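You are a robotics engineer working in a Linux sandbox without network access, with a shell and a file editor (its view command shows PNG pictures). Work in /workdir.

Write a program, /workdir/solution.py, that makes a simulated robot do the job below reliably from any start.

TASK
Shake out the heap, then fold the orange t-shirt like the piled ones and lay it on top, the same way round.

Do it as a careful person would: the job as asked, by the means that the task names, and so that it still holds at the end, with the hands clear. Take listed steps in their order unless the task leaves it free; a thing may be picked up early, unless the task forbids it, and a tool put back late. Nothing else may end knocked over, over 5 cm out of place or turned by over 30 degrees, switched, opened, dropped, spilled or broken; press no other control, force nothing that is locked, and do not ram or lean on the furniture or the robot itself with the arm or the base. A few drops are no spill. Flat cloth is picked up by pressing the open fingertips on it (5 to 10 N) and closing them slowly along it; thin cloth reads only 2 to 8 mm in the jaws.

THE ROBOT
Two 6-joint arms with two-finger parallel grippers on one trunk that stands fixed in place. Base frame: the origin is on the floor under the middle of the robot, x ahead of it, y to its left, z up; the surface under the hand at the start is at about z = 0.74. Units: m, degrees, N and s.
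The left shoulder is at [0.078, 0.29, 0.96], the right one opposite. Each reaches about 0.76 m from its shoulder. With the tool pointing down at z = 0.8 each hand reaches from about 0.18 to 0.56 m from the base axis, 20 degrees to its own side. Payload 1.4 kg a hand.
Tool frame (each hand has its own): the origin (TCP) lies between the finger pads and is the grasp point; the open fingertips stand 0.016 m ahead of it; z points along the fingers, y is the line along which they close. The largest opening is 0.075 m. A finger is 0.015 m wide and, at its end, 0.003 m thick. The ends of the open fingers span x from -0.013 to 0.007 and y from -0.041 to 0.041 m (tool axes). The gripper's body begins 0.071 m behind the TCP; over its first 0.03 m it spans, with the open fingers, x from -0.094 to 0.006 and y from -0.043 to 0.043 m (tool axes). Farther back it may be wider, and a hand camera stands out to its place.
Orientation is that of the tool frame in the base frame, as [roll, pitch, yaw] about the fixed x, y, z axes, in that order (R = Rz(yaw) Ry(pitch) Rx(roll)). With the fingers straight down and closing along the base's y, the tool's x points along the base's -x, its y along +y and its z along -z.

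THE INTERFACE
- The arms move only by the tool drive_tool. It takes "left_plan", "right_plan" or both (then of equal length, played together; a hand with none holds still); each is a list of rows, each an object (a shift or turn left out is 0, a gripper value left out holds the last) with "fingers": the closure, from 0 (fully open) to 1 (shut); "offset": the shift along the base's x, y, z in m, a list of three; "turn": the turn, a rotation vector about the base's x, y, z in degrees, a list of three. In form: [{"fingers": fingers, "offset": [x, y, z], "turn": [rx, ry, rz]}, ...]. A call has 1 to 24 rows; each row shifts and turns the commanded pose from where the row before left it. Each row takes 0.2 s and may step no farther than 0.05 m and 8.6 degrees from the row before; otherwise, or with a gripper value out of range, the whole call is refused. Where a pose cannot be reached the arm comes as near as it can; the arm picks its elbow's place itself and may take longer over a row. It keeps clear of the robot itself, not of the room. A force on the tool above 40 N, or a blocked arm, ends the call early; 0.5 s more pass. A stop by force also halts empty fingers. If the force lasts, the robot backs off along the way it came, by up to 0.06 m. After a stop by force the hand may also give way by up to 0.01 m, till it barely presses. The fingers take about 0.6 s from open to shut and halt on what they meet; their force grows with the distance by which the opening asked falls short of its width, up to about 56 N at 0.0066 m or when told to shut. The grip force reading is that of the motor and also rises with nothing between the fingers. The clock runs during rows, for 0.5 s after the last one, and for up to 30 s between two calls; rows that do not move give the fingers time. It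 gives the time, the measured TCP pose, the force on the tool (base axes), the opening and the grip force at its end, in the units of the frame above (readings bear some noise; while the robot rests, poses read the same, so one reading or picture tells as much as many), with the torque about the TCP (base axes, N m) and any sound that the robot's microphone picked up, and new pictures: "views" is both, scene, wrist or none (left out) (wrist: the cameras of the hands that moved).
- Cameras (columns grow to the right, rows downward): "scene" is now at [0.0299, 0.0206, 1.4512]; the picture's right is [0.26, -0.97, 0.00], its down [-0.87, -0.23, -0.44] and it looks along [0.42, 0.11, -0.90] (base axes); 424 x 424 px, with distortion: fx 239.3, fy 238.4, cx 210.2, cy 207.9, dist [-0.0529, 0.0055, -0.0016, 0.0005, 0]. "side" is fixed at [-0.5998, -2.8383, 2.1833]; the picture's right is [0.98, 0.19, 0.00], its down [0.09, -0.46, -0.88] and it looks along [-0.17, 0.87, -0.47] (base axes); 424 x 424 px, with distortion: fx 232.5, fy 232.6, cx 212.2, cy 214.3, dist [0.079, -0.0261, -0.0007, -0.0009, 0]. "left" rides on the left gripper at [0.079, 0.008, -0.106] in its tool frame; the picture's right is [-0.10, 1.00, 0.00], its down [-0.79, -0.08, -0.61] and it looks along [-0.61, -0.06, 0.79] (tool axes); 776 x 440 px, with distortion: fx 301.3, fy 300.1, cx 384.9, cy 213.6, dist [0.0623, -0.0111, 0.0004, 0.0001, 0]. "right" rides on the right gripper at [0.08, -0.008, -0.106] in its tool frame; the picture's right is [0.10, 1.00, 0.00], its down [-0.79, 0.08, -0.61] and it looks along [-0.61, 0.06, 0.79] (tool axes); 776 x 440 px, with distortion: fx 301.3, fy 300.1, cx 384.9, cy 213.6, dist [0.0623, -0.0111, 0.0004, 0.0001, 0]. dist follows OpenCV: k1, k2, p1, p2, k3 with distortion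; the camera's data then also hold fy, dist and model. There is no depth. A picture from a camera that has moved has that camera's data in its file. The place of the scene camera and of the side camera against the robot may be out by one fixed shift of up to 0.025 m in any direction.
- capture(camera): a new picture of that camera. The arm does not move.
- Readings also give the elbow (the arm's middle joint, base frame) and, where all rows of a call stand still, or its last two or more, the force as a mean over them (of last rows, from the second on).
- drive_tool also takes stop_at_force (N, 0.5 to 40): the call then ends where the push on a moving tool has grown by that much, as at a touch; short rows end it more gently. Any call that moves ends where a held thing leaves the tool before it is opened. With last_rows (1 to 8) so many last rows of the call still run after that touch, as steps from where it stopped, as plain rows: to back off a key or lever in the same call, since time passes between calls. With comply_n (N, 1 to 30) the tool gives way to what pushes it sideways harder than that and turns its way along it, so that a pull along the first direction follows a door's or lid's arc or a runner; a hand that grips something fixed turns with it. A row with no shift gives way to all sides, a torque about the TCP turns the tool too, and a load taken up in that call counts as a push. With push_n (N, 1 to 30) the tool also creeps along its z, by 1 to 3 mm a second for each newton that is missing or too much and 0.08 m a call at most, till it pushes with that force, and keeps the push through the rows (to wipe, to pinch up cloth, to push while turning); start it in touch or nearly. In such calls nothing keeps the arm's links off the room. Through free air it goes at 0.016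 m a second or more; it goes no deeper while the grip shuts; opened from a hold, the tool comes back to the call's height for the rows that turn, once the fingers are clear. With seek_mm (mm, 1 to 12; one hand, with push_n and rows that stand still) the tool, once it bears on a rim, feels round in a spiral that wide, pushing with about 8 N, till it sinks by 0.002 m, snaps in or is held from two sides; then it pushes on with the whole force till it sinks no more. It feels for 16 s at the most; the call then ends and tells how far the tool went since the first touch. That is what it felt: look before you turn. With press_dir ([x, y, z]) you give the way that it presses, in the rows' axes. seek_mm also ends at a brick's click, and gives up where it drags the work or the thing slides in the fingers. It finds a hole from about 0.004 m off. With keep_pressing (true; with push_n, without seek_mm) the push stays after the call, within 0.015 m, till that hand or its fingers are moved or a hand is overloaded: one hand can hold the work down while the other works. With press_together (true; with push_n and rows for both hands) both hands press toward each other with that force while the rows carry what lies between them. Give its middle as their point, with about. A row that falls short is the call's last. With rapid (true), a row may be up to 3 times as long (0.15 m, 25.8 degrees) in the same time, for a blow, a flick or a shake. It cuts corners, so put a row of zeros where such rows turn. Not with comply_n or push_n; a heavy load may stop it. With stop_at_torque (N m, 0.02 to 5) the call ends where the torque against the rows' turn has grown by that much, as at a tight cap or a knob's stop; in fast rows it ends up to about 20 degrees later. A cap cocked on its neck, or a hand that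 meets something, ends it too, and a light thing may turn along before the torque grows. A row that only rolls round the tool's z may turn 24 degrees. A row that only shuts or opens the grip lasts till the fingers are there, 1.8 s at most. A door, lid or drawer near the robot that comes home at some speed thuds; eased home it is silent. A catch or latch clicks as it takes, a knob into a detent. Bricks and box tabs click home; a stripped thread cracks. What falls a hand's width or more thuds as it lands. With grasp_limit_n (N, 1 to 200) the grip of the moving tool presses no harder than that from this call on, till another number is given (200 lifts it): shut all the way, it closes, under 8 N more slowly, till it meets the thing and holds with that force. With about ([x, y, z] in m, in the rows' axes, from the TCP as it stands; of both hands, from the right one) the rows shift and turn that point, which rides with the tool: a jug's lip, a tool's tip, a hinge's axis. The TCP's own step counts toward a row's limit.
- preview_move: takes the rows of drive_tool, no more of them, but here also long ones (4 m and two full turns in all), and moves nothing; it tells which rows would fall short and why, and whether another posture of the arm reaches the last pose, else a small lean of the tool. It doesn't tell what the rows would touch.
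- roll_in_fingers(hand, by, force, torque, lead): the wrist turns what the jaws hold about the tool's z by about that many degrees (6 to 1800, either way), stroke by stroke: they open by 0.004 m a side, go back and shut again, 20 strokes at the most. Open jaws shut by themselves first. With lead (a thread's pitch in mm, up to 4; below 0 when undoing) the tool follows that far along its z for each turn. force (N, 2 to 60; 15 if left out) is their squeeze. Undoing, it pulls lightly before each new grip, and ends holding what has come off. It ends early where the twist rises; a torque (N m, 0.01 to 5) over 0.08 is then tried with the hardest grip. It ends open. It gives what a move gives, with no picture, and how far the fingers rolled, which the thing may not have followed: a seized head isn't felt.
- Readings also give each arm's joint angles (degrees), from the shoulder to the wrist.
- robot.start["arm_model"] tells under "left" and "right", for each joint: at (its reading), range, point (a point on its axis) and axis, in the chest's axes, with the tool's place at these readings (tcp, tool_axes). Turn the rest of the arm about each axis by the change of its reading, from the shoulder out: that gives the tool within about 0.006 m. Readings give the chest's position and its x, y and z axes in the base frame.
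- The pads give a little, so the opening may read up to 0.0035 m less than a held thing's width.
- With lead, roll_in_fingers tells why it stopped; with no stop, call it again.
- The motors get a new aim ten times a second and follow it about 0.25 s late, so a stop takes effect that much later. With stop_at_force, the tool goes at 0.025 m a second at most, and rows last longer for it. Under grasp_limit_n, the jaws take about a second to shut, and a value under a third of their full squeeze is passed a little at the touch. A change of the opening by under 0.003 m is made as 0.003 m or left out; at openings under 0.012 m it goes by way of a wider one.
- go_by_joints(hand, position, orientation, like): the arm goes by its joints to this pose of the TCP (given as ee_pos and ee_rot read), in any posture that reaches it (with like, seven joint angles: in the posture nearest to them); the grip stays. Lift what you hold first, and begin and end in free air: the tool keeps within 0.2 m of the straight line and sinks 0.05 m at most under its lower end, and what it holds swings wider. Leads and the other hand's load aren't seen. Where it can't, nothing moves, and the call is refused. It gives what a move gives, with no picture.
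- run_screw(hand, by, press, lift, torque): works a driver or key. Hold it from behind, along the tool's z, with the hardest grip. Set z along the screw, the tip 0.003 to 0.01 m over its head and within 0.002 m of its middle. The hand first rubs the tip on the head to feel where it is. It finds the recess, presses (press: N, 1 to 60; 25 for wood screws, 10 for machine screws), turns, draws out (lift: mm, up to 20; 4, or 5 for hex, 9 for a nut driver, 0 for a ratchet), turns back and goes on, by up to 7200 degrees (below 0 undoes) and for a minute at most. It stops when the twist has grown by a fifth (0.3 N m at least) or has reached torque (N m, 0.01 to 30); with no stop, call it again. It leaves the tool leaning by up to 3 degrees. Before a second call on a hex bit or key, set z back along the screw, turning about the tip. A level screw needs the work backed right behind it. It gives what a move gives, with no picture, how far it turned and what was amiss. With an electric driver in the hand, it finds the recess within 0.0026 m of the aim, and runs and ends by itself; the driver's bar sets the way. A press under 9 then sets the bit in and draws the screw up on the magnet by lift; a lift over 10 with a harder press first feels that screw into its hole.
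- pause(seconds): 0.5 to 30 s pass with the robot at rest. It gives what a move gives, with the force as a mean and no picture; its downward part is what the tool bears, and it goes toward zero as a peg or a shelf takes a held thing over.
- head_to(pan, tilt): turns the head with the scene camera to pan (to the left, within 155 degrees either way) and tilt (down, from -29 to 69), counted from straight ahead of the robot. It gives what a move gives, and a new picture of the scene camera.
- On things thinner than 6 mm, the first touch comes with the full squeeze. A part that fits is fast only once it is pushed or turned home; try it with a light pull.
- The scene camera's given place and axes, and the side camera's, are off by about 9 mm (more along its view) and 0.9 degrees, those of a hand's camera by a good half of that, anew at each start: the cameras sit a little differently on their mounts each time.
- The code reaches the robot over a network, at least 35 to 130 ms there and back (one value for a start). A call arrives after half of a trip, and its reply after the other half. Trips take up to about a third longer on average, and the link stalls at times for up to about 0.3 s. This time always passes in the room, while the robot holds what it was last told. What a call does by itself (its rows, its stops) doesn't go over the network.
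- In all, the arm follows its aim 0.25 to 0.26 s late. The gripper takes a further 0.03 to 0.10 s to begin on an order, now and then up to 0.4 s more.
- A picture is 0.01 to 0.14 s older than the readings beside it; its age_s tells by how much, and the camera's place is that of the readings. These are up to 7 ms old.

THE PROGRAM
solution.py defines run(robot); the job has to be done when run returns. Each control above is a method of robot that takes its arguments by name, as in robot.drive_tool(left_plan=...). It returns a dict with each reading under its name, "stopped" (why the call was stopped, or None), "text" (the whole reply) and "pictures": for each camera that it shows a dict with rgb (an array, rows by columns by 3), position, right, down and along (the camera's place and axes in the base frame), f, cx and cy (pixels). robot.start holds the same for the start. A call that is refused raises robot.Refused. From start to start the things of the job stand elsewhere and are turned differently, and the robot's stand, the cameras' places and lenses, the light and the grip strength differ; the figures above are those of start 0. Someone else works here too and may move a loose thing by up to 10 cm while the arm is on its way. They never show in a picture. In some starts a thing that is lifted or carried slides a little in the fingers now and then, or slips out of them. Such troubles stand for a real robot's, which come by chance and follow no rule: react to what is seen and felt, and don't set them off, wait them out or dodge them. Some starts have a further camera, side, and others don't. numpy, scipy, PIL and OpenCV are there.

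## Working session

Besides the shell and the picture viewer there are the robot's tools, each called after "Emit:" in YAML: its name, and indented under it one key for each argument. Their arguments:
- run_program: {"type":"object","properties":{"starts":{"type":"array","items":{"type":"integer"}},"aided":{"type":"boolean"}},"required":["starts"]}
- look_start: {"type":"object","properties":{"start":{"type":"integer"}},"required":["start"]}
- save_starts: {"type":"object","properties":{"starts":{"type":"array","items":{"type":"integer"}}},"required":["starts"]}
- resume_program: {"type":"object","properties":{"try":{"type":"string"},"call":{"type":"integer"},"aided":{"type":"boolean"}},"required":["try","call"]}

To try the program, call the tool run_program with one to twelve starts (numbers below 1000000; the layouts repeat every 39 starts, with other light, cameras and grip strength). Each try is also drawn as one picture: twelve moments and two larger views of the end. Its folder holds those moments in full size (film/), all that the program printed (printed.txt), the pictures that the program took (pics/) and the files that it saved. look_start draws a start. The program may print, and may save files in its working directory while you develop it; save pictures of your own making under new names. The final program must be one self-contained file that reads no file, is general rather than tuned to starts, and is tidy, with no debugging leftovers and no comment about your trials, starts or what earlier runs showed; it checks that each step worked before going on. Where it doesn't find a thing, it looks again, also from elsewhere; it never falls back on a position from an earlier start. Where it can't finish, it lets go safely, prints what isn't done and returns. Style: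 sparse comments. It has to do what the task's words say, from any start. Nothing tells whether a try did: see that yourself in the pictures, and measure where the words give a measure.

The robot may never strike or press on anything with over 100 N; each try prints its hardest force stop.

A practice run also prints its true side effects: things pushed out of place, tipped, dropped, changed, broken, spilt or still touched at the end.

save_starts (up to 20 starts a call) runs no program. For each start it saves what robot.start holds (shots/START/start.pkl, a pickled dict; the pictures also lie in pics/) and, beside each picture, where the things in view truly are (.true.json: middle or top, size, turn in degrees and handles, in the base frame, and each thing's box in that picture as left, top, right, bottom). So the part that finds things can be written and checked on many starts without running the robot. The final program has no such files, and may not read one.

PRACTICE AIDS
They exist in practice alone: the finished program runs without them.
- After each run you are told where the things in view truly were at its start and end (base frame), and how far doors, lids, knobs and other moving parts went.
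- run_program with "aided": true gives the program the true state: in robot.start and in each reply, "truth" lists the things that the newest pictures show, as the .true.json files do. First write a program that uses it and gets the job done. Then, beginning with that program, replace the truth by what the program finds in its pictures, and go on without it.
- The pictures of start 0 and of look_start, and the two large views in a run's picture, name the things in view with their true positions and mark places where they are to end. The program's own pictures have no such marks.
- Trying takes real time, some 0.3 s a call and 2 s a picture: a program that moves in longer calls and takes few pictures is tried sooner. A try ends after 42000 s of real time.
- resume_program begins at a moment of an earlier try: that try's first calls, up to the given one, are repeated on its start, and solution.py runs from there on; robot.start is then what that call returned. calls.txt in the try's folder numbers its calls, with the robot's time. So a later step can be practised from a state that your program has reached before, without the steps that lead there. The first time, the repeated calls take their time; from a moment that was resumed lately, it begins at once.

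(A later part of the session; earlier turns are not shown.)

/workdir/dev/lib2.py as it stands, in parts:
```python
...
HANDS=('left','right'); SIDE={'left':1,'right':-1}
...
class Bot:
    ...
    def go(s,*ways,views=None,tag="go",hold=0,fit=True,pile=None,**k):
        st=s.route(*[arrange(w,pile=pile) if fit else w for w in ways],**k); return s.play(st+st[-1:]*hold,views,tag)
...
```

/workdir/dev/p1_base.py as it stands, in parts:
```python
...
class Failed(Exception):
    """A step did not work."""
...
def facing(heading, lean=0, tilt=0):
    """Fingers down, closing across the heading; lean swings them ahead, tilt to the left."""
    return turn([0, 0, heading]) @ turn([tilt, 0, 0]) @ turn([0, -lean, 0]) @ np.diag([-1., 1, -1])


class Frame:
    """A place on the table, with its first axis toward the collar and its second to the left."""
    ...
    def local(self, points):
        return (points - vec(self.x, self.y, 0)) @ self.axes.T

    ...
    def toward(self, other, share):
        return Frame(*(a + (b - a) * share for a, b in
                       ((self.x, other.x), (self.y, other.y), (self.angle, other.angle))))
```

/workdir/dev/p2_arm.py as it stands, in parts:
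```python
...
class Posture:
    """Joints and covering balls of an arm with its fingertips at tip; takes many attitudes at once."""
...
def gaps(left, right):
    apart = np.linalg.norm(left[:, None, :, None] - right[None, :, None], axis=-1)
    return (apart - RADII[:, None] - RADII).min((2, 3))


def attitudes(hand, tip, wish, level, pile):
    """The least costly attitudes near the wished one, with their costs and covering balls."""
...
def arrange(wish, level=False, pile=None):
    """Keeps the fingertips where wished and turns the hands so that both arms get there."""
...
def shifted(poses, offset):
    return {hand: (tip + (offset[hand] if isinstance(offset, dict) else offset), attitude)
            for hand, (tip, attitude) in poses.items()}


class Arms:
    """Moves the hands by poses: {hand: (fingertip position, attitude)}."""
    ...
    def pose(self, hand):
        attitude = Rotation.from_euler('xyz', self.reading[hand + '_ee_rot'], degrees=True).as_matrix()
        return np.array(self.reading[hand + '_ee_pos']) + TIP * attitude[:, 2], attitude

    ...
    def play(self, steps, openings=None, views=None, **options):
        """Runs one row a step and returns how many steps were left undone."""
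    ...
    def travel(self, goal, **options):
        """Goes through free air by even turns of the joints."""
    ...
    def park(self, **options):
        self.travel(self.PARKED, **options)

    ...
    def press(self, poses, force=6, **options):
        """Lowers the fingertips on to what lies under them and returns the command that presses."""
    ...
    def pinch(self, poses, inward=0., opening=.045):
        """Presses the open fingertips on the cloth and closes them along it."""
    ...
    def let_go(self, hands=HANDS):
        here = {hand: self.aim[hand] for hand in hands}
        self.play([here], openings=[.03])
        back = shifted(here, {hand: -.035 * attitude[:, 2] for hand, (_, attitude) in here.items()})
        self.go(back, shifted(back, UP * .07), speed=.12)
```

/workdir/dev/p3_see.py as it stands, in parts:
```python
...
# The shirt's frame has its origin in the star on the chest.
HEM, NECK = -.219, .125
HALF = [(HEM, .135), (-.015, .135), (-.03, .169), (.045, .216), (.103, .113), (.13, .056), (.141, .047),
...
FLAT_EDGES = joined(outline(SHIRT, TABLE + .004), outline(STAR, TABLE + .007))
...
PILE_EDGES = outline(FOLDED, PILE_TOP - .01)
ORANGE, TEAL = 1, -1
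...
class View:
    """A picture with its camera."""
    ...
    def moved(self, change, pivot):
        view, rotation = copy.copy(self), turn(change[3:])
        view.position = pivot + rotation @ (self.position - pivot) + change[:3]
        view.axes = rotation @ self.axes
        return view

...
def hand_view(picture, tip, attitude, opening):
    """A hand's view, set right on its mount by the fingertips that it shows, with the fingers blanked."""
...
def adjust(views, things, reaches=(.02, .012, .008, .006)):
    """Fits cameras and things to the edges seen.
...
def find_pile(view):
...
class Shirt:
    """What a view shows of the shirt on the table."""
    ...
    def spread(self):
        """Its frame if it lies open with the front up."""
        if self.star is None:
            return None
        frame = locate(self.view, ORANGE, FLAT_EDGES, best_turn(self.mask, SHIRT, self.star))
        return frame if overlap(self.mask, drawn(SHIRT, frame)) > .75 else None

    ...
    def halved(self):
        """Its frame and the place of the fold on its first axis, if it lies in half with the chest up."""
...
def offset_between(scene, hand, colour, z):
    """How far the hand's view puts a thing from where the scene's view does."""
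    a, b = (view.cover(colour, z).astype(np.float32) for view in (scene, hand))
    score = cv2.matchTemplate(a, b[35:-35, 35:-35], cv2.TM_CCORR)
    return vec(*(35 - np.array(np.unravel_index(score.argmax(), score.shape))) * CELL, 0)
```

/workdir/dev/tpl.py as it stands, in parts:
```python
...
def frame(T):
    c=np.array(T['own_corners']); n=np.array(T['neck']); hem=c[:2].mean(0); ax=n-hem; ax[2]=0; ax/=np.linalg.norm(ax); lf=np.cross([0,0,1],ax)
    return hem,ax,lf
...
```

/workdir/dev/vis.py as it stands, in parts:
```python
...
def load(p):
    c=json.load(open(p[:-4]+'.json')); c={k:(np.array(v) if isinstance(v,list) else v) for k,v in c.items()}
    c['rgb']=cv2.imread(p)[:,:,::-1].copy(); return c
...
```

View /workdir/runs/014_start4/film.png

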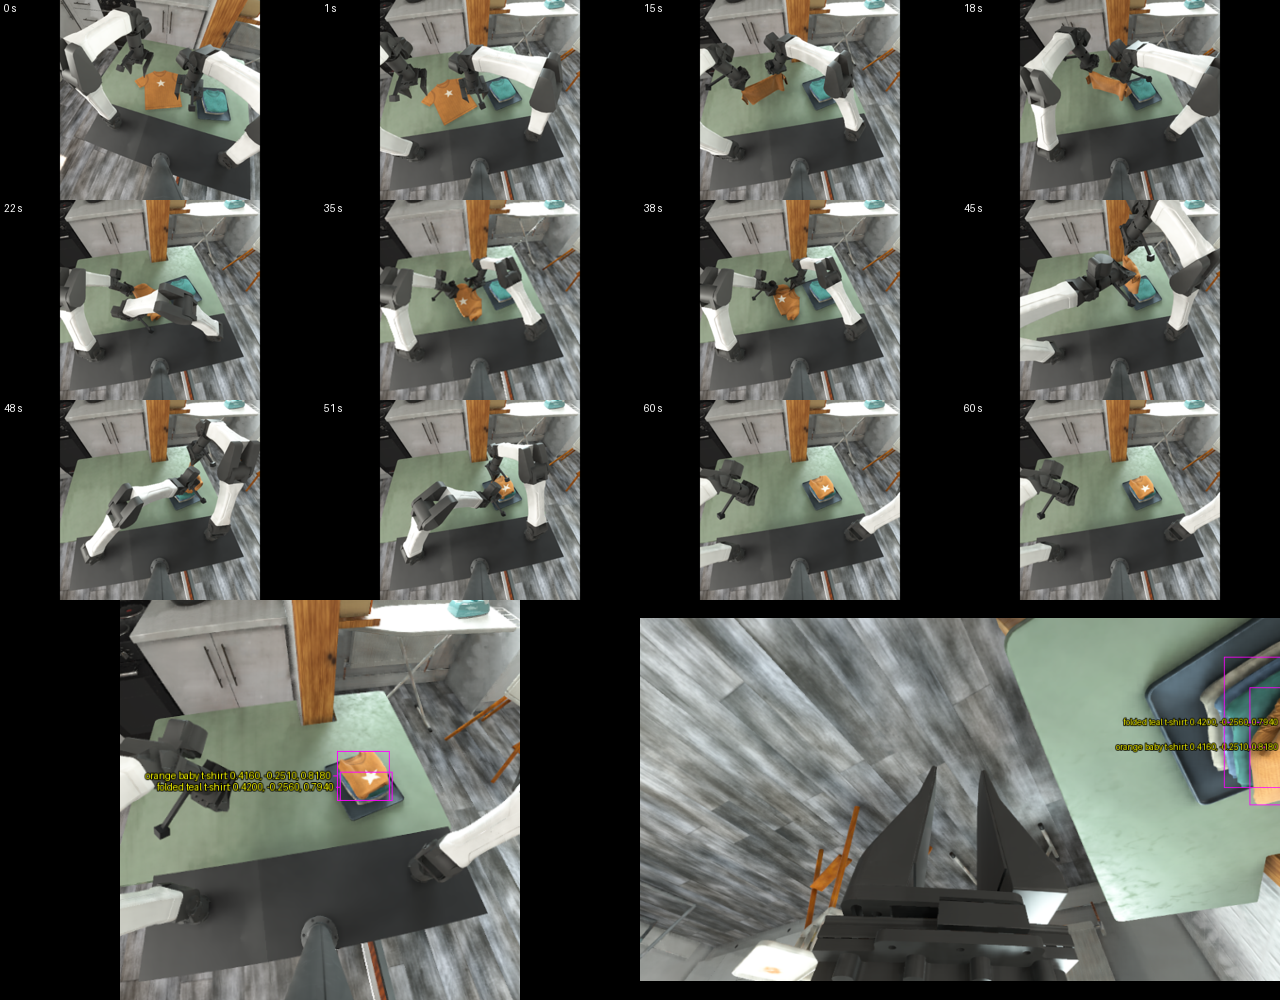

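```bash
cd /workdir && cat runs/014_start4/log.txt | cut -c1-260; cat runs/014_start4/printed.txt | tail -20; python3 - <<'E'
import json,numpy as np
for n in range(20):
    T=json.load(open(f'/workdir/shots/{n}/pics/000_scene.true.json'))['things']
    o=[t for t in T if 'orange' in t['name']][0]; c=np.array(o['own_corners']); hem=c[:2].mean(0); d=np.array(o['neck'])-hem
    p=[t for t in T if 'teal' in t['name']][0]; tr=[t for t in T if 'tray' in t['name']][0]
    print(n,'hem',hem[:2].round(3),'ang %.0f'%np.degrees(np.arctan2(d[1],d[0])),'pile',p['centre'],p['yaw']+90,'tray',tr['centre'],tr['yaw']+90,[t['name'] for t in T][1:])
E
```

```text
   truth {'centre': [0.443, 0.145, 0.742], 'top_z': 0.749, 'own_corners': [[0.223, 0.199, 0.742], [0.327, -0.049, 0.744], [0.604, -0.015, 0.743], [0.444, 0.371, 0.743]], 'lies_open': 1.0, 'neck': [0.592, 0.206, 0.742]}
go       t=5.3 real=5 clear 0.125 
     l [0.382 0.269 0.855] z [ 0.11 -0.24 -0.97] err [ 1. -1.  5.] [ 0. -1.  0.] F [1.1, -1.5, 2.4] gap 0.075 0.0
     r [0.486 0.012 0.855] z [ 0.02  0.37 -0.93] err [-1.  1.  5.] [-0. -0. -0.] F [-7.6, -4.7, -2.2] gap 0.075 0.0
over     t=6.3 real=5 clear 0.091 
     l [0.396 0.242 0.784] z [ 0.11 -0.25 -0.96] err [ 4. -1.  7.] [-1. -1.  0.] F [-0.1, 1.0, 2.7] gap 0.045 0.2
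     r [0.48  0.037 0.785] z [-0.12  0.31 -0.94] err [ 4. -2.  8.] [-0. -1. -0.] F [-5.9, -5.5, 1.3] gap 0.045 0.0
press    t=8.3 real=45 clear 0.092 
     l [0.384 0.244 0.743] z [ 0.07 -0.24 -0.97] err [ 5. -1. 12.] [-0. -1.  0.] F [-2.35, 0.27, 9.24] gap 0.0448 0.0
     r [0.472 0.034 0.744] z [-0.14  0.29 -0.94] err [ 8.  6. 28.] [ 1. -2. -0.] F [2.19, 0.75, 8.11] gap 0.045 0.7
close    t=10.6 real=118 clear 0.098 
     l [0.391 0.244 0.743] z [ 0.1  -0.23 -0.97] err [12. -0. 11.] [-0. -2.  0.] F [0.9, -0.3, 7.4] gap 0.0026 54.9
     r [0.471 0.034 0.744] z [-0.15  0.29 -0.94] err [ 7.  6. 28.] [ 1. -1. -0.] F [-2.4, -2.3, 7.3] gap 0.0029 54.9
lift     t=13.0 real=155 clear 0.091 
     l [0.389 0.247 0.954] z [ 0.09 -0.24 -0.97] err [-1. -1. -6.] [ 0.  1. -0.] F [-0.1, -0.2, -3.2] gap 0.0026 54.8
     r [0.475 0.035 0.95 ] z [ 0.13  0.42 -0.9 ] err [ -3.   1. -10.] [-0.  2.  1.] F [6.6, 4.3, 1.3] gap 0.0029 54.9
   truth {'centre': [0.434, 0.142, 0.882], 'top_z': 0.963, 'own_corners': [[0.357, 0.253, 0.801], [0.462, 0.022, 0.801], [0.467, 0.003, 0.844], [0.352, 0.273, 0.84]], 'lies_open': 0.18, 'neck': [0.444, 0.143, 0.792]}
shake    t=15.5 real=188 clear 0.114 
     l [0.391 0.249 0.955] z [ 0.1  -0.24 -0.97] err [2. 1. 0.] [-0. -0. -0.] F [1.02, -0.83, 0.93] gap 0.0026 55.3
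     r [0.475 0.037 0.951] z [ 0.12  0.48 -0.87] err [-3.  3. -4.] [-1.  1.  1.] F [5.56, 4.19, 1.75] gap 0.0029 54.7
   truth {'centre': [0.435, 0.145, 0.883], 'top_z': 0.965, 'own_corners': [[0.366, 0.26, 0.802], [0.448, 0.027, 0.803], [0.47, 0.0, 0.843], [0.357, 0.276, 0.841]], 'lies_open': 0.18, 'neck': [0.444, 0.148, 0.791]}
['stops so far: 1, the hardest at 40 N', 'stopped in row 9 (left hand): the force on the tool passed its limit at 40 N (the readings are from after the stop); the commanded pose is now the measured one']
turn     t=18.4 real=256 clear 0.070 stopped in row 9 (left hand): the force on the tool passed its limit at 40 N (the readings are from after the stop); the commanded pose is now the measured one
     l [0.496 0.083 0.957] z [ 0.05 -0.34 -0.94] err [-51. 151.   2.] [15. 21. 19.] F [6.4, -1.9, 2.7] gap 0.0026 54.7
     r [ 0.372 -0.101  0.955] z [ 0.26  0.25 -0.93] err [43. 46. -0.] [ 4.  3. 37.] F [-4.1, -1.1, -1.9] gap 0.0029 55.0
   truth {'centre': [0.432, -0.008, 0.885], 'top_z': 0.971, 'own_corners': [[0.484, 0.113, 0.8], [0.333, -0.085, 0.812], [0.338, -0.115, 0.849], [0.497, 0.129, 0.838]], 'lies_open': 0.2, 'neck': [0.441, -0.017, 0.793]}
["right hand out of reach, approached as far as the arm can: row 13 (row 13: the arm would meet the robot's body; short by 0.019 m and 2.0 degrees)", 'stops so far: 1, the hardest at 40 N']
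lay      t=22.1 real=306 clear 0.056 
     l [0.48  0.119 0.777] z [ 0.14 -0.58 -0.8 ] err [  6. -15.  20.] [ 3. -5. -1.] F [-1.7, 0.1, 1.6] gap 0.0024 54.8
     r [0.268 0.026 0.787] z [ 0.45 -0.25 -0.85] err [ 13. -29.  30.] [ 5.  2. -0.] F [-0.4, -6.9, 0.3] gap 0.0027 54.5
   truth {'centre': [0.389, 0.025, 0.754], 'top_z': 0.799, 'own_corners': [[0.528, 0.025, 0.742], [0.302, -0.046, 0.744], [0.249, -0.032, 0.741], [0.521, 0.082, 0.741]], 'lies_open': 0.48, 'neck': [0.422, -0.064, 0.742]}
open     t=23.1 real=313 clear 0.076 
     l [0.48  0.119 0.777] z [ 0.14 -0.58 -0.8 ] err [0. 0. 0.] [0. 0. 0.] F [-0.99, -0.52, 0.99] gap 0.0264 0.0
     r [0.268 0.025 0.787] z [ 0.45 -0.26 -0.85] err [-0. -1.  0.] [-0. -0.  0.] F [0.34, -2.01, 0.49] gap 0.0267 0.1
up       t=25.1 real=322 clear 0.059 
     l [0.473 0.136 0.86 ] z [ 0.19 -0.52 -0.83] err [ -2.  -0. -11.] [ 0.  1. -0.] F [0.6, -0.8, -2.8] gap 0.0264 0.0
     r [0.253 0.027 0.873] z [ 0.45 -0.29 -0.85] err [ -2.  -6. -10.] [-2.  0.  0.] F [1.4, 2.5, -1.4] gap 0.0267 0.0
park     t=29.4 real=325 clear 0.065 
     l [0.272 0.398 0.925] z [ 0.18 -0.01 -0.98] err [ 2. -2. -5.] [-0. -0. -1.] F [-2.3, -1.0, -3.1] gap 0.0264 0.0
     r [ 0.266 -0.402  0.926] z [ 0.17 -0.03 -0.99] err [-4. -2. -4.] [-2.  0. -0.] F [-3.6, 3.1, -2.9] gap 0.0267 0.1
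   truth {'centre': [0.388, 0.028, 0.749], 'top_z': 0.775, 'own_corners': [[0.53, 0.02, 0.742], [0.303, -0.045, 0.745], [0.248, -0.03, 0.741], [0.521, 0.083, 0.741]], 'lies_open': 0.53, 'neck': [0.423, -0.064, 0.742]}
go       t=32.4 real=327 clear 0.112 
     l [0.434 0.135 0.848] z [ 0.2  -0.53 -0.82] err [-0.  4. -2.] [0. 0. 0.] F [-5.6, 1.9, -0.1] gap 0.0264 0.0
     r [ 0.495 -0.047  0.852] z [-0.16  0.39 -0.91] err [-2. -5.  2.] [-1.  1.  1.] F [-10.1, -2.9, -1.0] gap 0.0267 0.0
over     t=33.4 real=329 clear 0.053 
     l [0.446 0.104 0.777] z [ 0.2  -0.55 -0.82] err [2. 1. 0.] [-0. -0. -0.] F [-1.6, 1.3, 1.5] gap 0.0454 0.0
     r [ 0.49  -0.017  0.781] z [-0.15  0.39 -0.91] err [ 3. -4.  4.] [-0. -0.  1.] F [3.8, 0.4, 1.2] gap 0.0446 0.2
press    t=35.4 real=342 clear 0.054 
     l [0.448 0.104 0.748] z [ 0.21 -0.54 -0.82] err [ 23. -11.  27.] [-3. -4. -0.] F [-4.16, 2.12, 13.08] gap 0.0451 0.0
     r [ 0.485 -0.02   0.748] z [-0.17  0.37 -0.91] err [ 8.  6. 34.] [ 3. -0.  1.] F [-4.81, -3.32, 9.15] gap 0.0446 0.3
close    t=37.6 real=364 clear 0.060 
     l [0.456 0.102 0.748] z [ 0.23 -0.55 -0.81] err [ 31. -13.  27.] [-3. -6. -1.] F [-1.6, 1.7, 9.5] gap 0.0061 9.4
     r [ 0.483 -0.019  0.747] z [-0.18  0.38 -0.91] err [ 6.  7. 34.] [3. 1. 0.] F [-0.1, -1.3, 8.0] gap 0.0048 12.2
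lift     t=40.9 real=390 clear 0.048 
     l [0.35  0.074 1.063] z [ 0.09 -0.64 -0.76] err [ 2.  1. -7.] [1. 0. 0.] F [-3.9, 1.0, -4.4] gap 0.0058 7.8
     r [ 0.393 -0.053  1.064] z [ 0.18  0.35 -0.92] err [-1. -1. -6.] [-0.  2.  1.] F [0.2, -1.4, -0.8] gap 0.0046 11.0
   truth {'centre': [0.362, 0.018, 0.979], 'top_z': 1.078, 'own_corners': [[0.397, -0.032, 1.002], [0.409, -0.033, 0.885], [0.358, -0.014, 0.803], [0.394, 0.018, 0.953]], 'lies_open': 0.12, 'neck': [0.404, -0.067, 1.011]}
turn     t=44.8 real=418 clear 0.041 
     l [ 0.327 -0.143  1.089] z [ 0.6  -0.74 -0.31] err [ 3.  2. -1.] [ 0. -0. -0.] F [-1.0, 2.0, -0.7] gap 0.0054 5.9
     r [ 0.45  -0.117  1.089] z [ 0.34  0.37 -0.87] err [-3. -2. -1.] [-2.  0. -1.] F [-7.0, -1.7, -6.2] gap 0.0045 10.1
   truth {'centre': [0.386, -0.137, 1.002], 'top_z': 1.111, 'own_corners': [[0.439, -0.104, 1.021], [0.434, -0.095, 0.903], [0.42, -0.141, 0.833], [0.403, -0.109, 0.972]], 'lies_open': 0.1, 'neck': [0.475, -0.12, 1.045]}
lay1     t=48.1 real=443 clear 0.042 
     l [ 0.37  -0.333  0.934] z [ 0.58 -0.67 -0.46] err [ 0.  6. -2.] [ 1.  0. -0.] F [-4.3, 10.1, -1.6] gap 0.0054 6.3
     r [ 0.497 -0.313  0.94 ] z [ 0.22  0.19 -0.96] err [-1. -3.  4.] [-2. -0. -0.] F [3.4, 0.0, 2.4] gap 0.0045 9.8
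   truth {'centre': [0.431, -0.314, 0.863], 'top_z': 0.959, 'own_corners': [[0.489, -0.301, 0.871], [0.482, -0.247, 0.807], [0.441, -0.211, 0.81], [0.451, -0.294, 0.821]], 'lies_open': 0.19, 'neck': [0.524, -0.308, 0.893]}
lay2     t=51.0 real=467 clear 0.042 
     l [ 0.343 -0.223  0.831] z [ 0.57 -0.55 -0.61] err [ 2. -8. 10.] [-2. -1.  0.] F [0.9, -2.0, 0.9] gap 0.0054 6.5
     r [ 0.469 -0.188  0.827] z [ 0.05  0.17 -0.98] err [-0. -3.  6.] [-1. -0.  0.] F [0.9, 0.0, 1.7] gap 0.0045 10.1
   truth {'centre': [0.417, -0.254, 0.819], 'top_z': 0.853, 'own_corners': [[0.466, -0.225, 0.806], [0.483, -0.247, 0.806], [0.442, -0.21, 0.805], [0.45, -0.274, 0.814]], 'lies_open': 0.27, 'neck': [0.506, -0.224, 0.806]}
open     t=52.0 real=474 clear 0.042 
     l [ 0.342 -0.221  0.828] z [ 0.56 -0.55 -0.62] err [ 2. -6.  7.] [-1. -1. -0.] F [-0.59, -0.09, 1.06] gap 0.0264 0.1
     r [ 0.47  -0.188  0.827] z [ 0.05  0.17 -0.98] err [ 0. -3.  6.] [-1. -0.  0.] F [-0.09, -0.36, 1.71] gap 0.0266 0.1
out      t=54.3 real=485 clear 0.059 
     l [ 0.308 -0.18   0.916] z [ 0.55 -0.52 -0.65] err [  1.   3. -13.] [ 1.  0. -0.] F [-0.8, 0.3, -3.2] gap 0.0264 0.1
     r [ 0.462 -0.197  0.944] z [ 0.03  0.17 -0.99] err [-5. -1. -6.] [-1.  1.  0.] F [-3.5, -0.1, -2.6] gap 0.0266 0.1
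go       t=57.0 real=487 clear 0.114 
     l [0.301 0.2   0.944] z [ 0.25 -0.22 -0.94] err [ 1. -0. -6.] [-0.  1.  0.] F [-1.9, -0.9, -2.6] gap 0.0264 0.0
     r [ 0.416 -0.256  0.967] z [ 0.24  0.04 -0.97] err [-2.  0. -3.] [-1.  1. -0.] F [3.6, 1.7, 1.5] gap 0.0266 0.1
go       t=59.6 real=489 clear 0.394 
     r [ 0.199 -0.581  0.979] z [-0.02 -0.02 -1.  ] err [-1. -1. -1.] [-1.  1.  0.] F [-1.7, 4.8, -2.1] gap 0.0266 0.0
   truth {'centre': [0.416, -0.251, 0.818], 'top_z': 0.853, 'own_corners': [[0.464, -0.224, 0.807], [0.482, -0.247, 0.806], [0.442, -0.21, 0.805], [0.449, -0.274, 0.813]], 'lies_open': 0.28, 'neck': [0.506, -0.224, 0.804]}
turn ['stops so far: 1, the hardest at 40 N', 'stopped in row 9 (left hand): the force on the tool passed its limit at 40 N (the readings are from after the stop); the commanded pose is now the measured one']
turn stopped in row 9 (left hand): the force on the tool passed its limit at 40 N (the readings are from after the stop); the commanded pose is now the mea
lay ["right hand out of reach, approached as far as the arm can: row 13 (row 13: the arm would meet the robot's body; short by 0.019 m and 2.0 degrees)", 'stops so far: 1, the hardest at 40 N']
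0 hem [0.304 0.047] ang 9 pile [0.426, -0.403, 0.794] -6.0 tray [0.428, -0.403, 0.746] -6.0 ['folded teal t-shirt', 'folded blue t-shirt', 'folded cream t-shirt', 'clothes tray']
1 hem [0.316 0.031] ang 2 pile [0.431, -0.394, 0.794] 27.0 tray [0.432, -0.393, 0.746] 27.0 ['folded teal t-shirt', 'folded blue t-shirt', 'folded cream t-shirt', 'clothes tray']
2 hem [0.324 0.176] ang 7 pile [0.42, -0.262, 0.794] 20.0 tray [0.42, -0.261, 0.746] 19.0 ['folded teal t-shirt', 'folded blue t-shirt', 'folded cream t-shirt', 'clothes tray']
3 hem [0.231 0.162] ang -8 pile [0.327, -0.293, 0.794] -3.0 tray [0.328, -0.293, 0.746] -3.0 ['folded teal t-shirt', 'folded blue t-shirt', 'folded cream t-shirt', 'clothes tray']
4 hem [0.275 0.075] ang 22 pile [0.42, -0.256, 0.794] 13.0 tray [0.421, -0.255, 0.746] 13.0 ['folded teal t-shirt', 'folded blue t-shirt', 'folded cream t-shirt', 'clothes tray']
5 hem [0.238 0.037] ang 1 pile [0.394, -0.364, 0.794] -22.0 tray [0.395, -0.363, 0.746] -22.0 ['folded teal t-shirt', 'folded blue t-shirt', 'folded cream t-shirt', 'clothes tray']
6 hem [0.26  0.192] ang -10 pile [0.344, -0.264, 0.794] 0.0 tray [0.345, -0.263, 0.746] 0.0 ['folded teal t-shirt', 'folded blue t-shirt', 'folded cream t-shirt', 'clothes tray']
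7 hem [0.276 0.021] ang 22 pile [0.385, -0.342, 0.794] 16.0 tray [0.386, -0.341, 0.746] 16.0 ['folded teal t-shirt', 'folded blue t-shirt', 'folded cream t-shirt', 'clothes tray']
8 hem [0.299 0.182] ang 7 pile [0.404, -0.201, 0.794] -6.0 tray [0.405, -0.201, 0.746] -6.0 ['folded teal t-shirt', 'folded blue t-shirt', 'folded cream t-shirt', 'clothes tray']
9 hem [0.248 0.015] ang 23 pile [0.389, -0.307, 0.794] -14.0 tray [0.39, -0.306, 0.746] -14.0 ['folded teal t-shirt', 'folded blue t-shirt', 'folded cream t-shirt', 'clothes tray']
10 hem [0.224 0.162] ang 10 pile [0.368, -0.249, 0.794] 1.0 tray [0.369, -0.248, 0.746] 1.0 ['folded teal t-shirt', 'folded blue t-shirt', 'folded cream t-shirt', 'clothes tray']
11 hem [0.303 0.088] ang -17 pile [0.493, -0.383, 0.794] 9.0 tray [0.494, -0.382, 0.746] 9.0 ['folded teal t-shirt', 'folded blue t-shirt', 'folded cream t-shirt', 'clothes tray']
12 hem [0.257 0.316] ang -21 pile [0.368, -0.177, 0.794] -10.0 tray [0.369, -0.176, 0.746] -10.0 ['folded teal t-shirt', 'folded blue t-shirt', 'folded cream t-shirt', 'clothes tray']
13 hem [0.194 0.168] ang -9 pile [0.324, -0.296, 0.794] 27.0 tray [0.325, -0.295, 0.746] 27.0 ['folded teal t-shirt', 'folded blue t-shirt', 'folded cream t-shirt', 'clothes tray']
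14 hem [0.284 0.058] ang 2 pile [0.372, -0.405, 0.794] 26.0 tray [0.373, -0.404, 0.746] 26.0 ['folded teal t-shirt', 'folded blue t-shirt', 'folded cream t-shirt', 'clothes tray']
15 hem [0.208 0.098] ang -2 pile [0.382, -0.28, 0.794] -21.0 tray [0.383, -0.279, 0.746] -21.0 ['folded teal t-shirt', 'folded blue t-shirt', 'folded cream t-shirt', 'clothes tray']
16 hem [0.237 0.209] ang -4 pile [0.361, -0.213, 0.794] -15.0 tray [0.362, -0.213, 0.746] -15.0 ['folded teal t-shirt', 'folded blue t-shirt', 'folded cream t-shirt', 'clothes tray']
17 hem [0.244 0.019] ang 3 pile [0.324, -0.377, 0.794] 18.0 tray [0.325, -0.376, 0.746] 18.0 ['folded teal t-shirt', 'folded blue t-shirt', 'folded cream t-shirt', 'clothes tray']
18 hem [0.218 0.154] ang 3 pile [0.401, -0.278, 0.794] 9.0 tray [0.402, -0.277, 0.746] 9.0 ['folded teal t-shirt', 'folded blue t-shirt', 'folded cream t-shirt', 'clothes tray']
19 hem [0.24  0.096] ang 8 pile [0.409, -0.33, 0.794] -12.0 tray [0.41, -0.329, 0.746] -12.0 ['folded teal t-shirt', 'folded blue t-shirt', 'folded cream t-shirt', 'clothes tray']
```

```bash
cd /workdir && cat > dev/p4_job.py <<'E'
# ---------------------------------------------------------------- the job

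FLOOR = TABLE + .002
GAZES = ((-8, 62), (-22, 58), (8, 58))
TRAY_HALF_WIDTH = .115
P = dict(hem_half=.085, hem_in=.03, lay_angle=-25, drag=.42, waist=-.039, side=.077, near=.016, far=.09,
         turn=-.07, end=.058)


def abreast(frame, z, half, lean):
    """Hands side by side, closing across the shirt."""
    return {hand: (frame(0, SIDE[hand] * half, z), facing(frame.angle, lean)) for hand in HANDS}


def opposed(frame, z, pitch=0, twist=0):
    """Hands at the shirt's two sides, closing along it."""
    both = turn([0, 0, frame.angle]) @ turn([0, -pitch, 0])
    return {'left': (frame(0, .11, z), both @ facing(twist - 90, 15)),
            'right': (frame(0, -.11, z), both @ facing(90, 20))}


def in_line(frame, z, half, leans, tilts=(0, 0)):
    """The right hand ahead of the left one, closing across the shirt."""
    return {hand: (frame(-SIDE[hand] * half, 0, z), facing(frame.angle, lean, tilt))
            for hand, lean, tilt in zip(HANDS, leans, tilts)}


def tray_shift(pile):
    """How far the tray has to come to the left for the left hand to reach across the pile."""
    for shift in np.arange(0, .16, .01):
        tip = pile(-.07, P['turn'] + shift, PILE_TOP + .13)
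        if attitudes('left', tip, facing(pile.angle, 25, -60), False, None)[0][0] < 2500:
            break
    return shift


class Job:
    def __init__(self, robot):
        self.robot, self.arms = robot, Arms(robot)
        self.gaze, self.camera_shift, self.camera_turn = None, np.zeros(3), np.eye(3)
        self.scene = self.shirt = self.pile = None

    def view(self, reading):
        view = View(reading['pictures']['scene'])
        view.position, view.axes = view.position + self.camera_shift, view.axes @ self.camera_turn
        return view

    def see(self, scene):
        self.scene, self.shirt, self.pile = scene, Shirt(scene), find_pile(scene)
        return self.pile is not None and self.shirt.area > .005

    def look(self):
        self.arms.park()
        for gaze in GAZES:
            reading = (self.robot.capture(camera='scene') if gaze == self.gaze
                       else self.robot.head_to(pan=gaze[0], tilt=gaze[1]))
            self.gaze = gaze
            if self.see(self.view(reading)):
                return
        raise Failed('the shirt and the pile are not both in sight')

    def calibrate(self):
        """Sets the head's camera right by what the hands' cameras see from close by."""
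        arms, scene, shirt = self.arms, self.scene, self.shirt.spread()
        arms.travel(arrange({'left': (shirt(-.02, 0, .79), facing(shirt.angle, -10)),
                             'right': (self.pile(0, 0, .83), facing(self.pile.angle, -10))}),
                    rest=1, views='wrist')
        views = [(hand_view(arms.reading['pictures'][hand], *arms.pose(hand), arms.reading[hand + '_finger_gap']),
                  arms.pose(hand)[0], vec(.004, .004, .004, 3, 3, 3)) for hand in HANDS]
        rough = scene.moved(np.r_[offset_between(scene, views[0][0], ORANGE, TABLE + .005), 0, 0, 0], scene.position)
        self.see(rough)
        cameras, _ = adjust([(rough, rough.position, vec(.02, .02, .02, .7, .7, .7))] + views,
                            [(ORANGE, FLAT_EDGES, self.shirt.spread()), (TEAL, PILE_EDGES, self.pile)],
                            (.025, .02, .012, .008, .006))
        self.camera_shift = cameras[0].position - scene.position
        self.camera_turn = scene.axes.T @ cameras[0].axes
        self.see(cameras[0])
        arms.go(shifted(arms.aim, UP * .08))

    def carry(self, *wishes, **options):
        self.arms.carry(*[arrange(wish, pile=self.pile) for wish in wishes], **options)

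    def take(self, wish, inward=0.):
        poses = arrange(wish, level=True, pile=self.pile)
        apart = poses['left'][0] - poses['right'][0]
        above = {hand: UP * .1 + SIDE[hand] * .025 * apart / np.linalg.norm(apart) for hand in HANDS}
        self.arms.travel(arrange(shifted(poses, above), pile=self.pile))
        for _ in range(3):
            if self.arms.pinch(poses, inward):
                return poses
            self.arms.let_go()
        raise Failed('the fingers got no hold of the shirt')

    def shake_out(self, shirt):
        """Lifts the shirt by its hem, shakes it and draws it out flat on the table."""
        grip = shirt.moved(HEM + P['hem_in'])
        place = Frame(.3, max(.16, self.pile.y + .46), P['lay_angle'])
        held = self.take(abreast(grip, FLOOR, P['hem_half'], 10), inward=.015)

        def holding(frame, height, lean):
            return abreast(frame, TABLE + height, P['hem_half'] - .002, lean)

        self.carry(shifted(held, UP * .08 + shirt.axes[0] * .01), holding(grip.moved(.15), .26, 30),
                   holding(place.moved(.35), .41, 45), speed=.2)
        high = arrange(holding(place.moved(.35), .43, 45))
        low = shifted(high, -UP * .045)
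        self.arms.play([high, low] * 3 + [low] * 2, rapid=True)
        self.carry(*[holding(place.moved(along), height, lean) for along, height, lean in (
            (P['drag'], .36, 55), (P['drag'] - .02, .32, 50), (.32, .28, 40), (.23, .23, 30), (.12, .13, 20),
            (.03, .02, 10))], speed=.15)
        self.arms.let_go()
        return place.moved(-HEM)

    def halve(self, shirt):
        """Lifts the shirt at its waist and lays it down doubled, the chest on top."""
        grip = shirt.moved(P['waist'])
        place = Frame(.425, max(.03, self.pile.y + .29), -65)
        held = self.take(opposed(grip, FLOOR))
        self.carry(shifted(held, UP * .08), opposed(grip, .96),
                   *[opposed(grip.toward(place.moved(.13), share), .955, 10 * share, 25 * share)
                     for share in (.25, .5, .75, 1)], rest=1)
        self.carry(*[opposed(place.moved(along), z, pitch, 25) for along, z, pitch in (
            (.1, .89, 10), (0, .865, 15), (-.06, .81, 25), (-.09, .757, 30))], speed=.13)
        self.arms.let_go()
        return place.moved(-.04)

    def push_tray(self, shift):
        """Slides the tray that far to its left with the open fingertips."""
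        arms, pile, sign = self.arms, self.pile, np.sign(shift)
        hand = 'right' if sign > 0 else 'left'
        attitude = facing(pile.angle + 90 * sign, 20)

        def behind(gap, z):
            return arrange({hand: (pile(0, -sign * (TRAY_HALF_WIDTH + gap), z), attitude)}, level=True, pile=pile)

        arms.travel(behind(.025, .87), openings=[.075])
        arms.go(behind(.025, .775))
        arms.press(behind(.025, FLOOR), force=4)
        z = arms.pose(hand)[0][2] + .005
        arms.go(behind(.025, z + .02), behind(.025, z), speed=.08, rest=1)
        z += z - arms.pose(hand)[0][2]
        arms.go(behind(.02, z), behind(-abs(shift) / 2, z), behind(-abs(shift), z), speed=.04)
        arms.go(behind(.02 - abs(shift), z + .005), behind(.04 - abs(shift), .88), speed=.15)

    def stack(self, shirt, fold):
        """Lifts the doubled shirt along one side and lays it on the pile so that both sides go under."""
        near, far = fold + P['near'], P['far']
        half = (far - near) / 2
        grip = shirt.moved((near + far) / 2, P['side'])
        place = self.pile.moved((near + far - fold - COLLAR) / 2)
        held = self.take(in_line(grip, FLOOR + .004, half, (35, -25)))
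        half += .003
        hanging, over = grip.moved(0, -.1), place.moved(0, .13)
        self.carry(shifted(held, UP * .08 - shirt.axes[1] * .01), in_line(grip.moved(0, -.06), .95, half, (35, -20)),
                   in_line(hanging, 1.07, half, (40, -15), (-10, 10)))
        self.carry(*[in_line(hanging.toward(over, share), 1.09, half, (40 - 15 * share, 35 * share - 15),
                             (-10 - 50 * share, 10)) for share in (.2, .4, .6, .8, 1)], rest=1)

        def laying(across, height, tilt, lean):
            return in_line(place.moved(0, across), PILE_TOP + height, half, (25, lean), (-tilt, 10))

        back, end = P['turn'], P['end']
        self.carry(laying(.03, .262, 60, 20), laying(-.03, .192, 60, 20), laying(back, .132, 60, 15), speed=.13)
        self.carry(laying(back + (end - back) * .4, .117, 55, 10), laying(back + (end - back) * .75, .072, 50, 5),
                   laying(end, .017, 45, 5), speed=.11)
        self.arms.let_go()

    def do(self):
        self.look()
        self.calibrate()
        self.shake_out(self.shirt.spread())
        self.look()
        self.halve(self.shirt.spread())
        self.look()
        home, shift = self.pile, tray_shift(self.pile)
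        if shift:
            self.push_tray(shift + .005)
            self.look()
        self.stack(*self.shirt.halved()[:2])
        if shift:
            self.arms.park()
            self.push_tray(self.pile.local(home(0, 0))[1])
        self.arms.park()


def run(robot):
    Job(robot).do()
E
sed -i 's/^HEM, NECK = -.219, .125/HEM, NECK, COLLAR = -.219, .125, .141/' dev/p3_see.py
cat > dev/dry.py <<'E'
import sys,os,pickle,json,numpy as np,traceback
from scipy.spatial.transform import Rotation as Rot
exec(''.join(open(f'/workdir/dev/{n}.py').read() for n in('p1_base','p2_arm','p3_see','p4_job')))
def tf(T):
    o=[t for t in T if 'orange' in t['name']][0]; c=np.array(o['own_corners']); hem=c[:2].mean(0); d=o['neck']-hem; a=np.degrees(np.arctan2(d[1],d[0]))
    p=[t for t in T if 'teal' in t['name']][0]
    return Frame(*hem[:2],a).moved(.219),Frame(*p['centre'][:2],p['yaw']+90)
class Fake:
    class Refused(Exception): pass
    def __init__(s,n):
        s.start=pickle.load(open(f'/workdir/shots/{n%39}/start.pkl','rb'))
        s.truth=json.load(open(f'/workdir/shots/{n%39}/pics/000_scene.true.json'))['things']
        s.r=dict(s.start,stopped=None,text=''); s.stats={}; s.pile=None
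        s.p={h:np.array(s.r[h+'_ee_pos']) for h in HANDS}
        s.R={h:Rot.from_euler('xyz',s.r[h+'_ee_rot'],degrees=True) for h in s.p}
    def drive_tool(s,left_plan=None,right_plan=None,rapid=False,**k):
        s.r=dict(s.r); st=traceback.extract_stack(); fr=[f for f in st if f.filename=='<string>']
        tag='%s:%d>%s'%(fr[0].name,fr[0].lineno,fr[1].name if len(fr)>2 else '')
        for i in range(len(left_plan or right_plan)):
            A={}
            for h,pl in(('left',left_plan),('right',right_plan)):
                if pl:
                    row=pl[i]; m=3 if rapid else 1
                    if np.linalg.norm(row['offset'])>.05*m or np.linalg.norm(row['turn'])>8.6*m: print('REFUSED',tag,row)
                    s.p[h]=s.p[h]+row['offset']; s.R[h]=Rot.from_rotvec(row['turn'],degrees=True)*s.R[h]
                    if 'fingers' in row: s.r[h+'_finger_gap']=round(max(.004,.075*(1-row['fingers'])),4)
                R=s.R[h].as_matrix(); tip=s.p[h]+TIP*R[:,2]; A[h]=a=Posture(h,tip,R)
                tr=(np.hypot(np.maximum(a.balls[5:,0]-.162,0),np.maximum(a.balls[5:,2]-.855,0))-RADII[5:]).min()
                s.note(tag,'slack'+h[0],a.slack,0); s.note(tag,'trunk'+h[0],tr*1e3,0)
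                if 'travel' in [f.name for f in fr]: s.note(tag,'z'+h[0],(tip[2]-(.82 if np.linalg.norm(s.pile.local(tip)[:2])<.16 else .75))*1e3,8)
                p=s.p[h].copy(); p[2]=max(p[2],.743-.016*R[2,2])
                s.r[h+'_ee_pos']=p.tolist(); s.r[h+'_ee_rot']=s.R[h].as_euler('xyz',degrees=True).tolist(); s.r[h+'_force']=[0,0,7]
            s.note(tag,'gap',gaps(A['left'].balls[None],A['right'].balls[None])[0,0]*1e3,25)
        s.r['time']+=.5+.2*len(left_plan or right_plan)
        return s.r
    def note(s,tag,k,v,lim):
        if v<lim: d=s.stats.setdefault(tag,{}); d[k]=min(d.get(k,1e9),round(float(v)))
if __name__=='__main__':
  for n in (map(int,sys.argv[1:]) if sys.argv[1:] else range(20)):
    r=Fake(n); j=Job(r); S,j.pile=tf(r.truth); r.pile=j.pile; a=j.arms
    a.park()
    a.travel(arrange({'left': (S(-.02, 0, .79), facing(S.angle, -10)),'right': (j.pile(0, 0, .83), facing(j.pile.angle, -10))})); a.go(shifted(a.aim,UP*.08))
    S=j.shake_out(S); a.park(); S=j.halve(S); a.park(); sh=tray_shift(j.pile)
    if sh: j.push_tray(sh+.005); j.pile=r.pile=j.pile.moved(0,sh+.005); a.park()
    j.stack(S,-.03); a.park()
    if sh: j.push_tray(-sh-.005); a.park()
    print(n,'shift %.2f t %.0f'%(sh,r.r['time']),r.stats)
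E
time python3 dev/dry.py
```

```text
0 shift 0.03 t 111 {'park:244>travel': {'slackl': -2, 'slackr': -1}, 'go:231>': {'slackl': -12, 'slackr': -7}, 'shake_out:611>take': {'slackl': -1, 'slackr': 0}, 'halve:637>let_go': {'slackl': -1}, 'stack:679>let_go': {'slackr': -1}, 'push_tray:655>go': {'slackl': -5}}
1 shift 0.07 t 114 {'go:231>': {'slackl': 0, 'slackr': -2}, 'halve:637>let_go': {'slackl': -1}, 'push_tray:651>press': {'slackr': -3}, 'push_tray:653>go': {'slackr': -1}, 'push_tray:655>go': {'slackr': 0}, 'stack:679>let_go': {'gap': -13, 'slackr': -1}, 'park:244>travel': {'slackr': -1, 'gap': 12}}
2 shift 0.00 t 78 {'go:231>': {'slackl': -21, 'slackr': -3}, 'shake_out:611>take': {'slackl': -5}, 'halve:637>let_go': {'slackl': -1}}
3 shift 0.00 t 77 {'go:231>': {'slackl': -4}, 'halve:637>let_go': {'slackl': -1}}
4 shift 0.00 t 78 {'park:244>travel': {'slackl': -2}, 'go:231>': {'slackl': -4, 'slackr': -3}, 'halve:637>let_go': {'slackl': -2}}
5 shift 0.00 t 78 {'go:231>': {'slackl': -19}, 'shake_out:611>take': {'slackl': -11}, 'halve:637>let_go': {'slackl': -1}}
6 shift 0.00 t 78 {'go:231>': {'slackl': -13}, 'shake_out:611>take': {'slackl': -5}, 'halve:637>let_go': {'slackl': -1}}
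7 shift 0.00 t 78 {'go:231>': {'slackl': -19}, 'shake_out:611>take': {'slackl': -10}, 'halve:637>let_go': {'slackl': -1}, 'stack:679>let_go': {'gap': 12}}
8 shift 0.00 t 79 {'go:231>': {'slackl': -13, 'slackr': -1}, 'shake_out:611>take': {'slackl': -5}, 'shake_out:624>let_go': {'slackr': -31}, 'park:244>travel': {'slackr': -22}, 'halve:637>let_go': {'slackl': -3}, 'stack:664>take': {'slackr': -4}, 'stack:667>carry': {'slackr': -2}}
9 shift 0.00 t 77 {'halve:637>let_go': {'slackl': -1}}
10 shift 0.00 t 78 {'park:244>travel': {'slackl': 0}}
11 shift 0.07 t 114 {'go:231>': {'slackr': -28, 'slackl': -18}, 'shake_out:611>take': {'slackl': -8, 'slackr': -15}, 'halve:637>let_go': {'slackl': -1}, 'stack:679>let_go': {'slackr': -31}, 'park:244>travel': {'slackr': -25}}
12 shift 0.00 t 80 {'stack:664>take': {'slackr': -7}, 'stack:667>carry': {'slackr': -3}}
13 shift 0.00 t 79 {'halve:637>let_go': {'slackl': -1}}
14 shift 0.06 t 114 {'go:231>': {'slackl': 0}, 'halve:637>let_go': {'slackl': -1}, 'push_tray:651>press': {'slackr': -5}, 'push_tray:653>go': {'slackr': -2}, 'push_tray:655>go': {'slackr': -2}, 'stack:679>let_go': {'gap': 12}, 'park:244>travel': {'gap': 21}}
15 shift 0.00 t 77 {'go:231>': {'slackl': -2}, 'halve:637>let_go': {'slackl': -1}}
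16 shift 0.00 t 79 {'go:231>': {'slackl': 0}, 'shake_out:624>let_go': {'slackr': -21}, 'park:244>travel': {'slackr': -16}, 'halve:637>let_go': {'slackl': -1}, 'stack:664>take': {'slackr': -3}, 'stack:667>carry': {'slackr': 0}}
17 shift 0.01 t 111 {'go:231>': {'slackl': -28}, 'shake_out:611>take': {'slackl': -8}, 'halve:637>let_go': {'slackl': -1}, 'stack:679>let_go': {'gap': 21}}
18 shift 0.00 t 78 {'halve:637>let_go': {'slackl': -1}}
19 shift 0.00 t 77 {'go:231>': {'slackl': -4, 'slackr': -1}, 'shake_out:611>take': {'slackl': 0}, 'halve:637>let_go': {'slackl': -1}}
real	1m22.834s
user	1m12.547s
sys	0m10.309s
```

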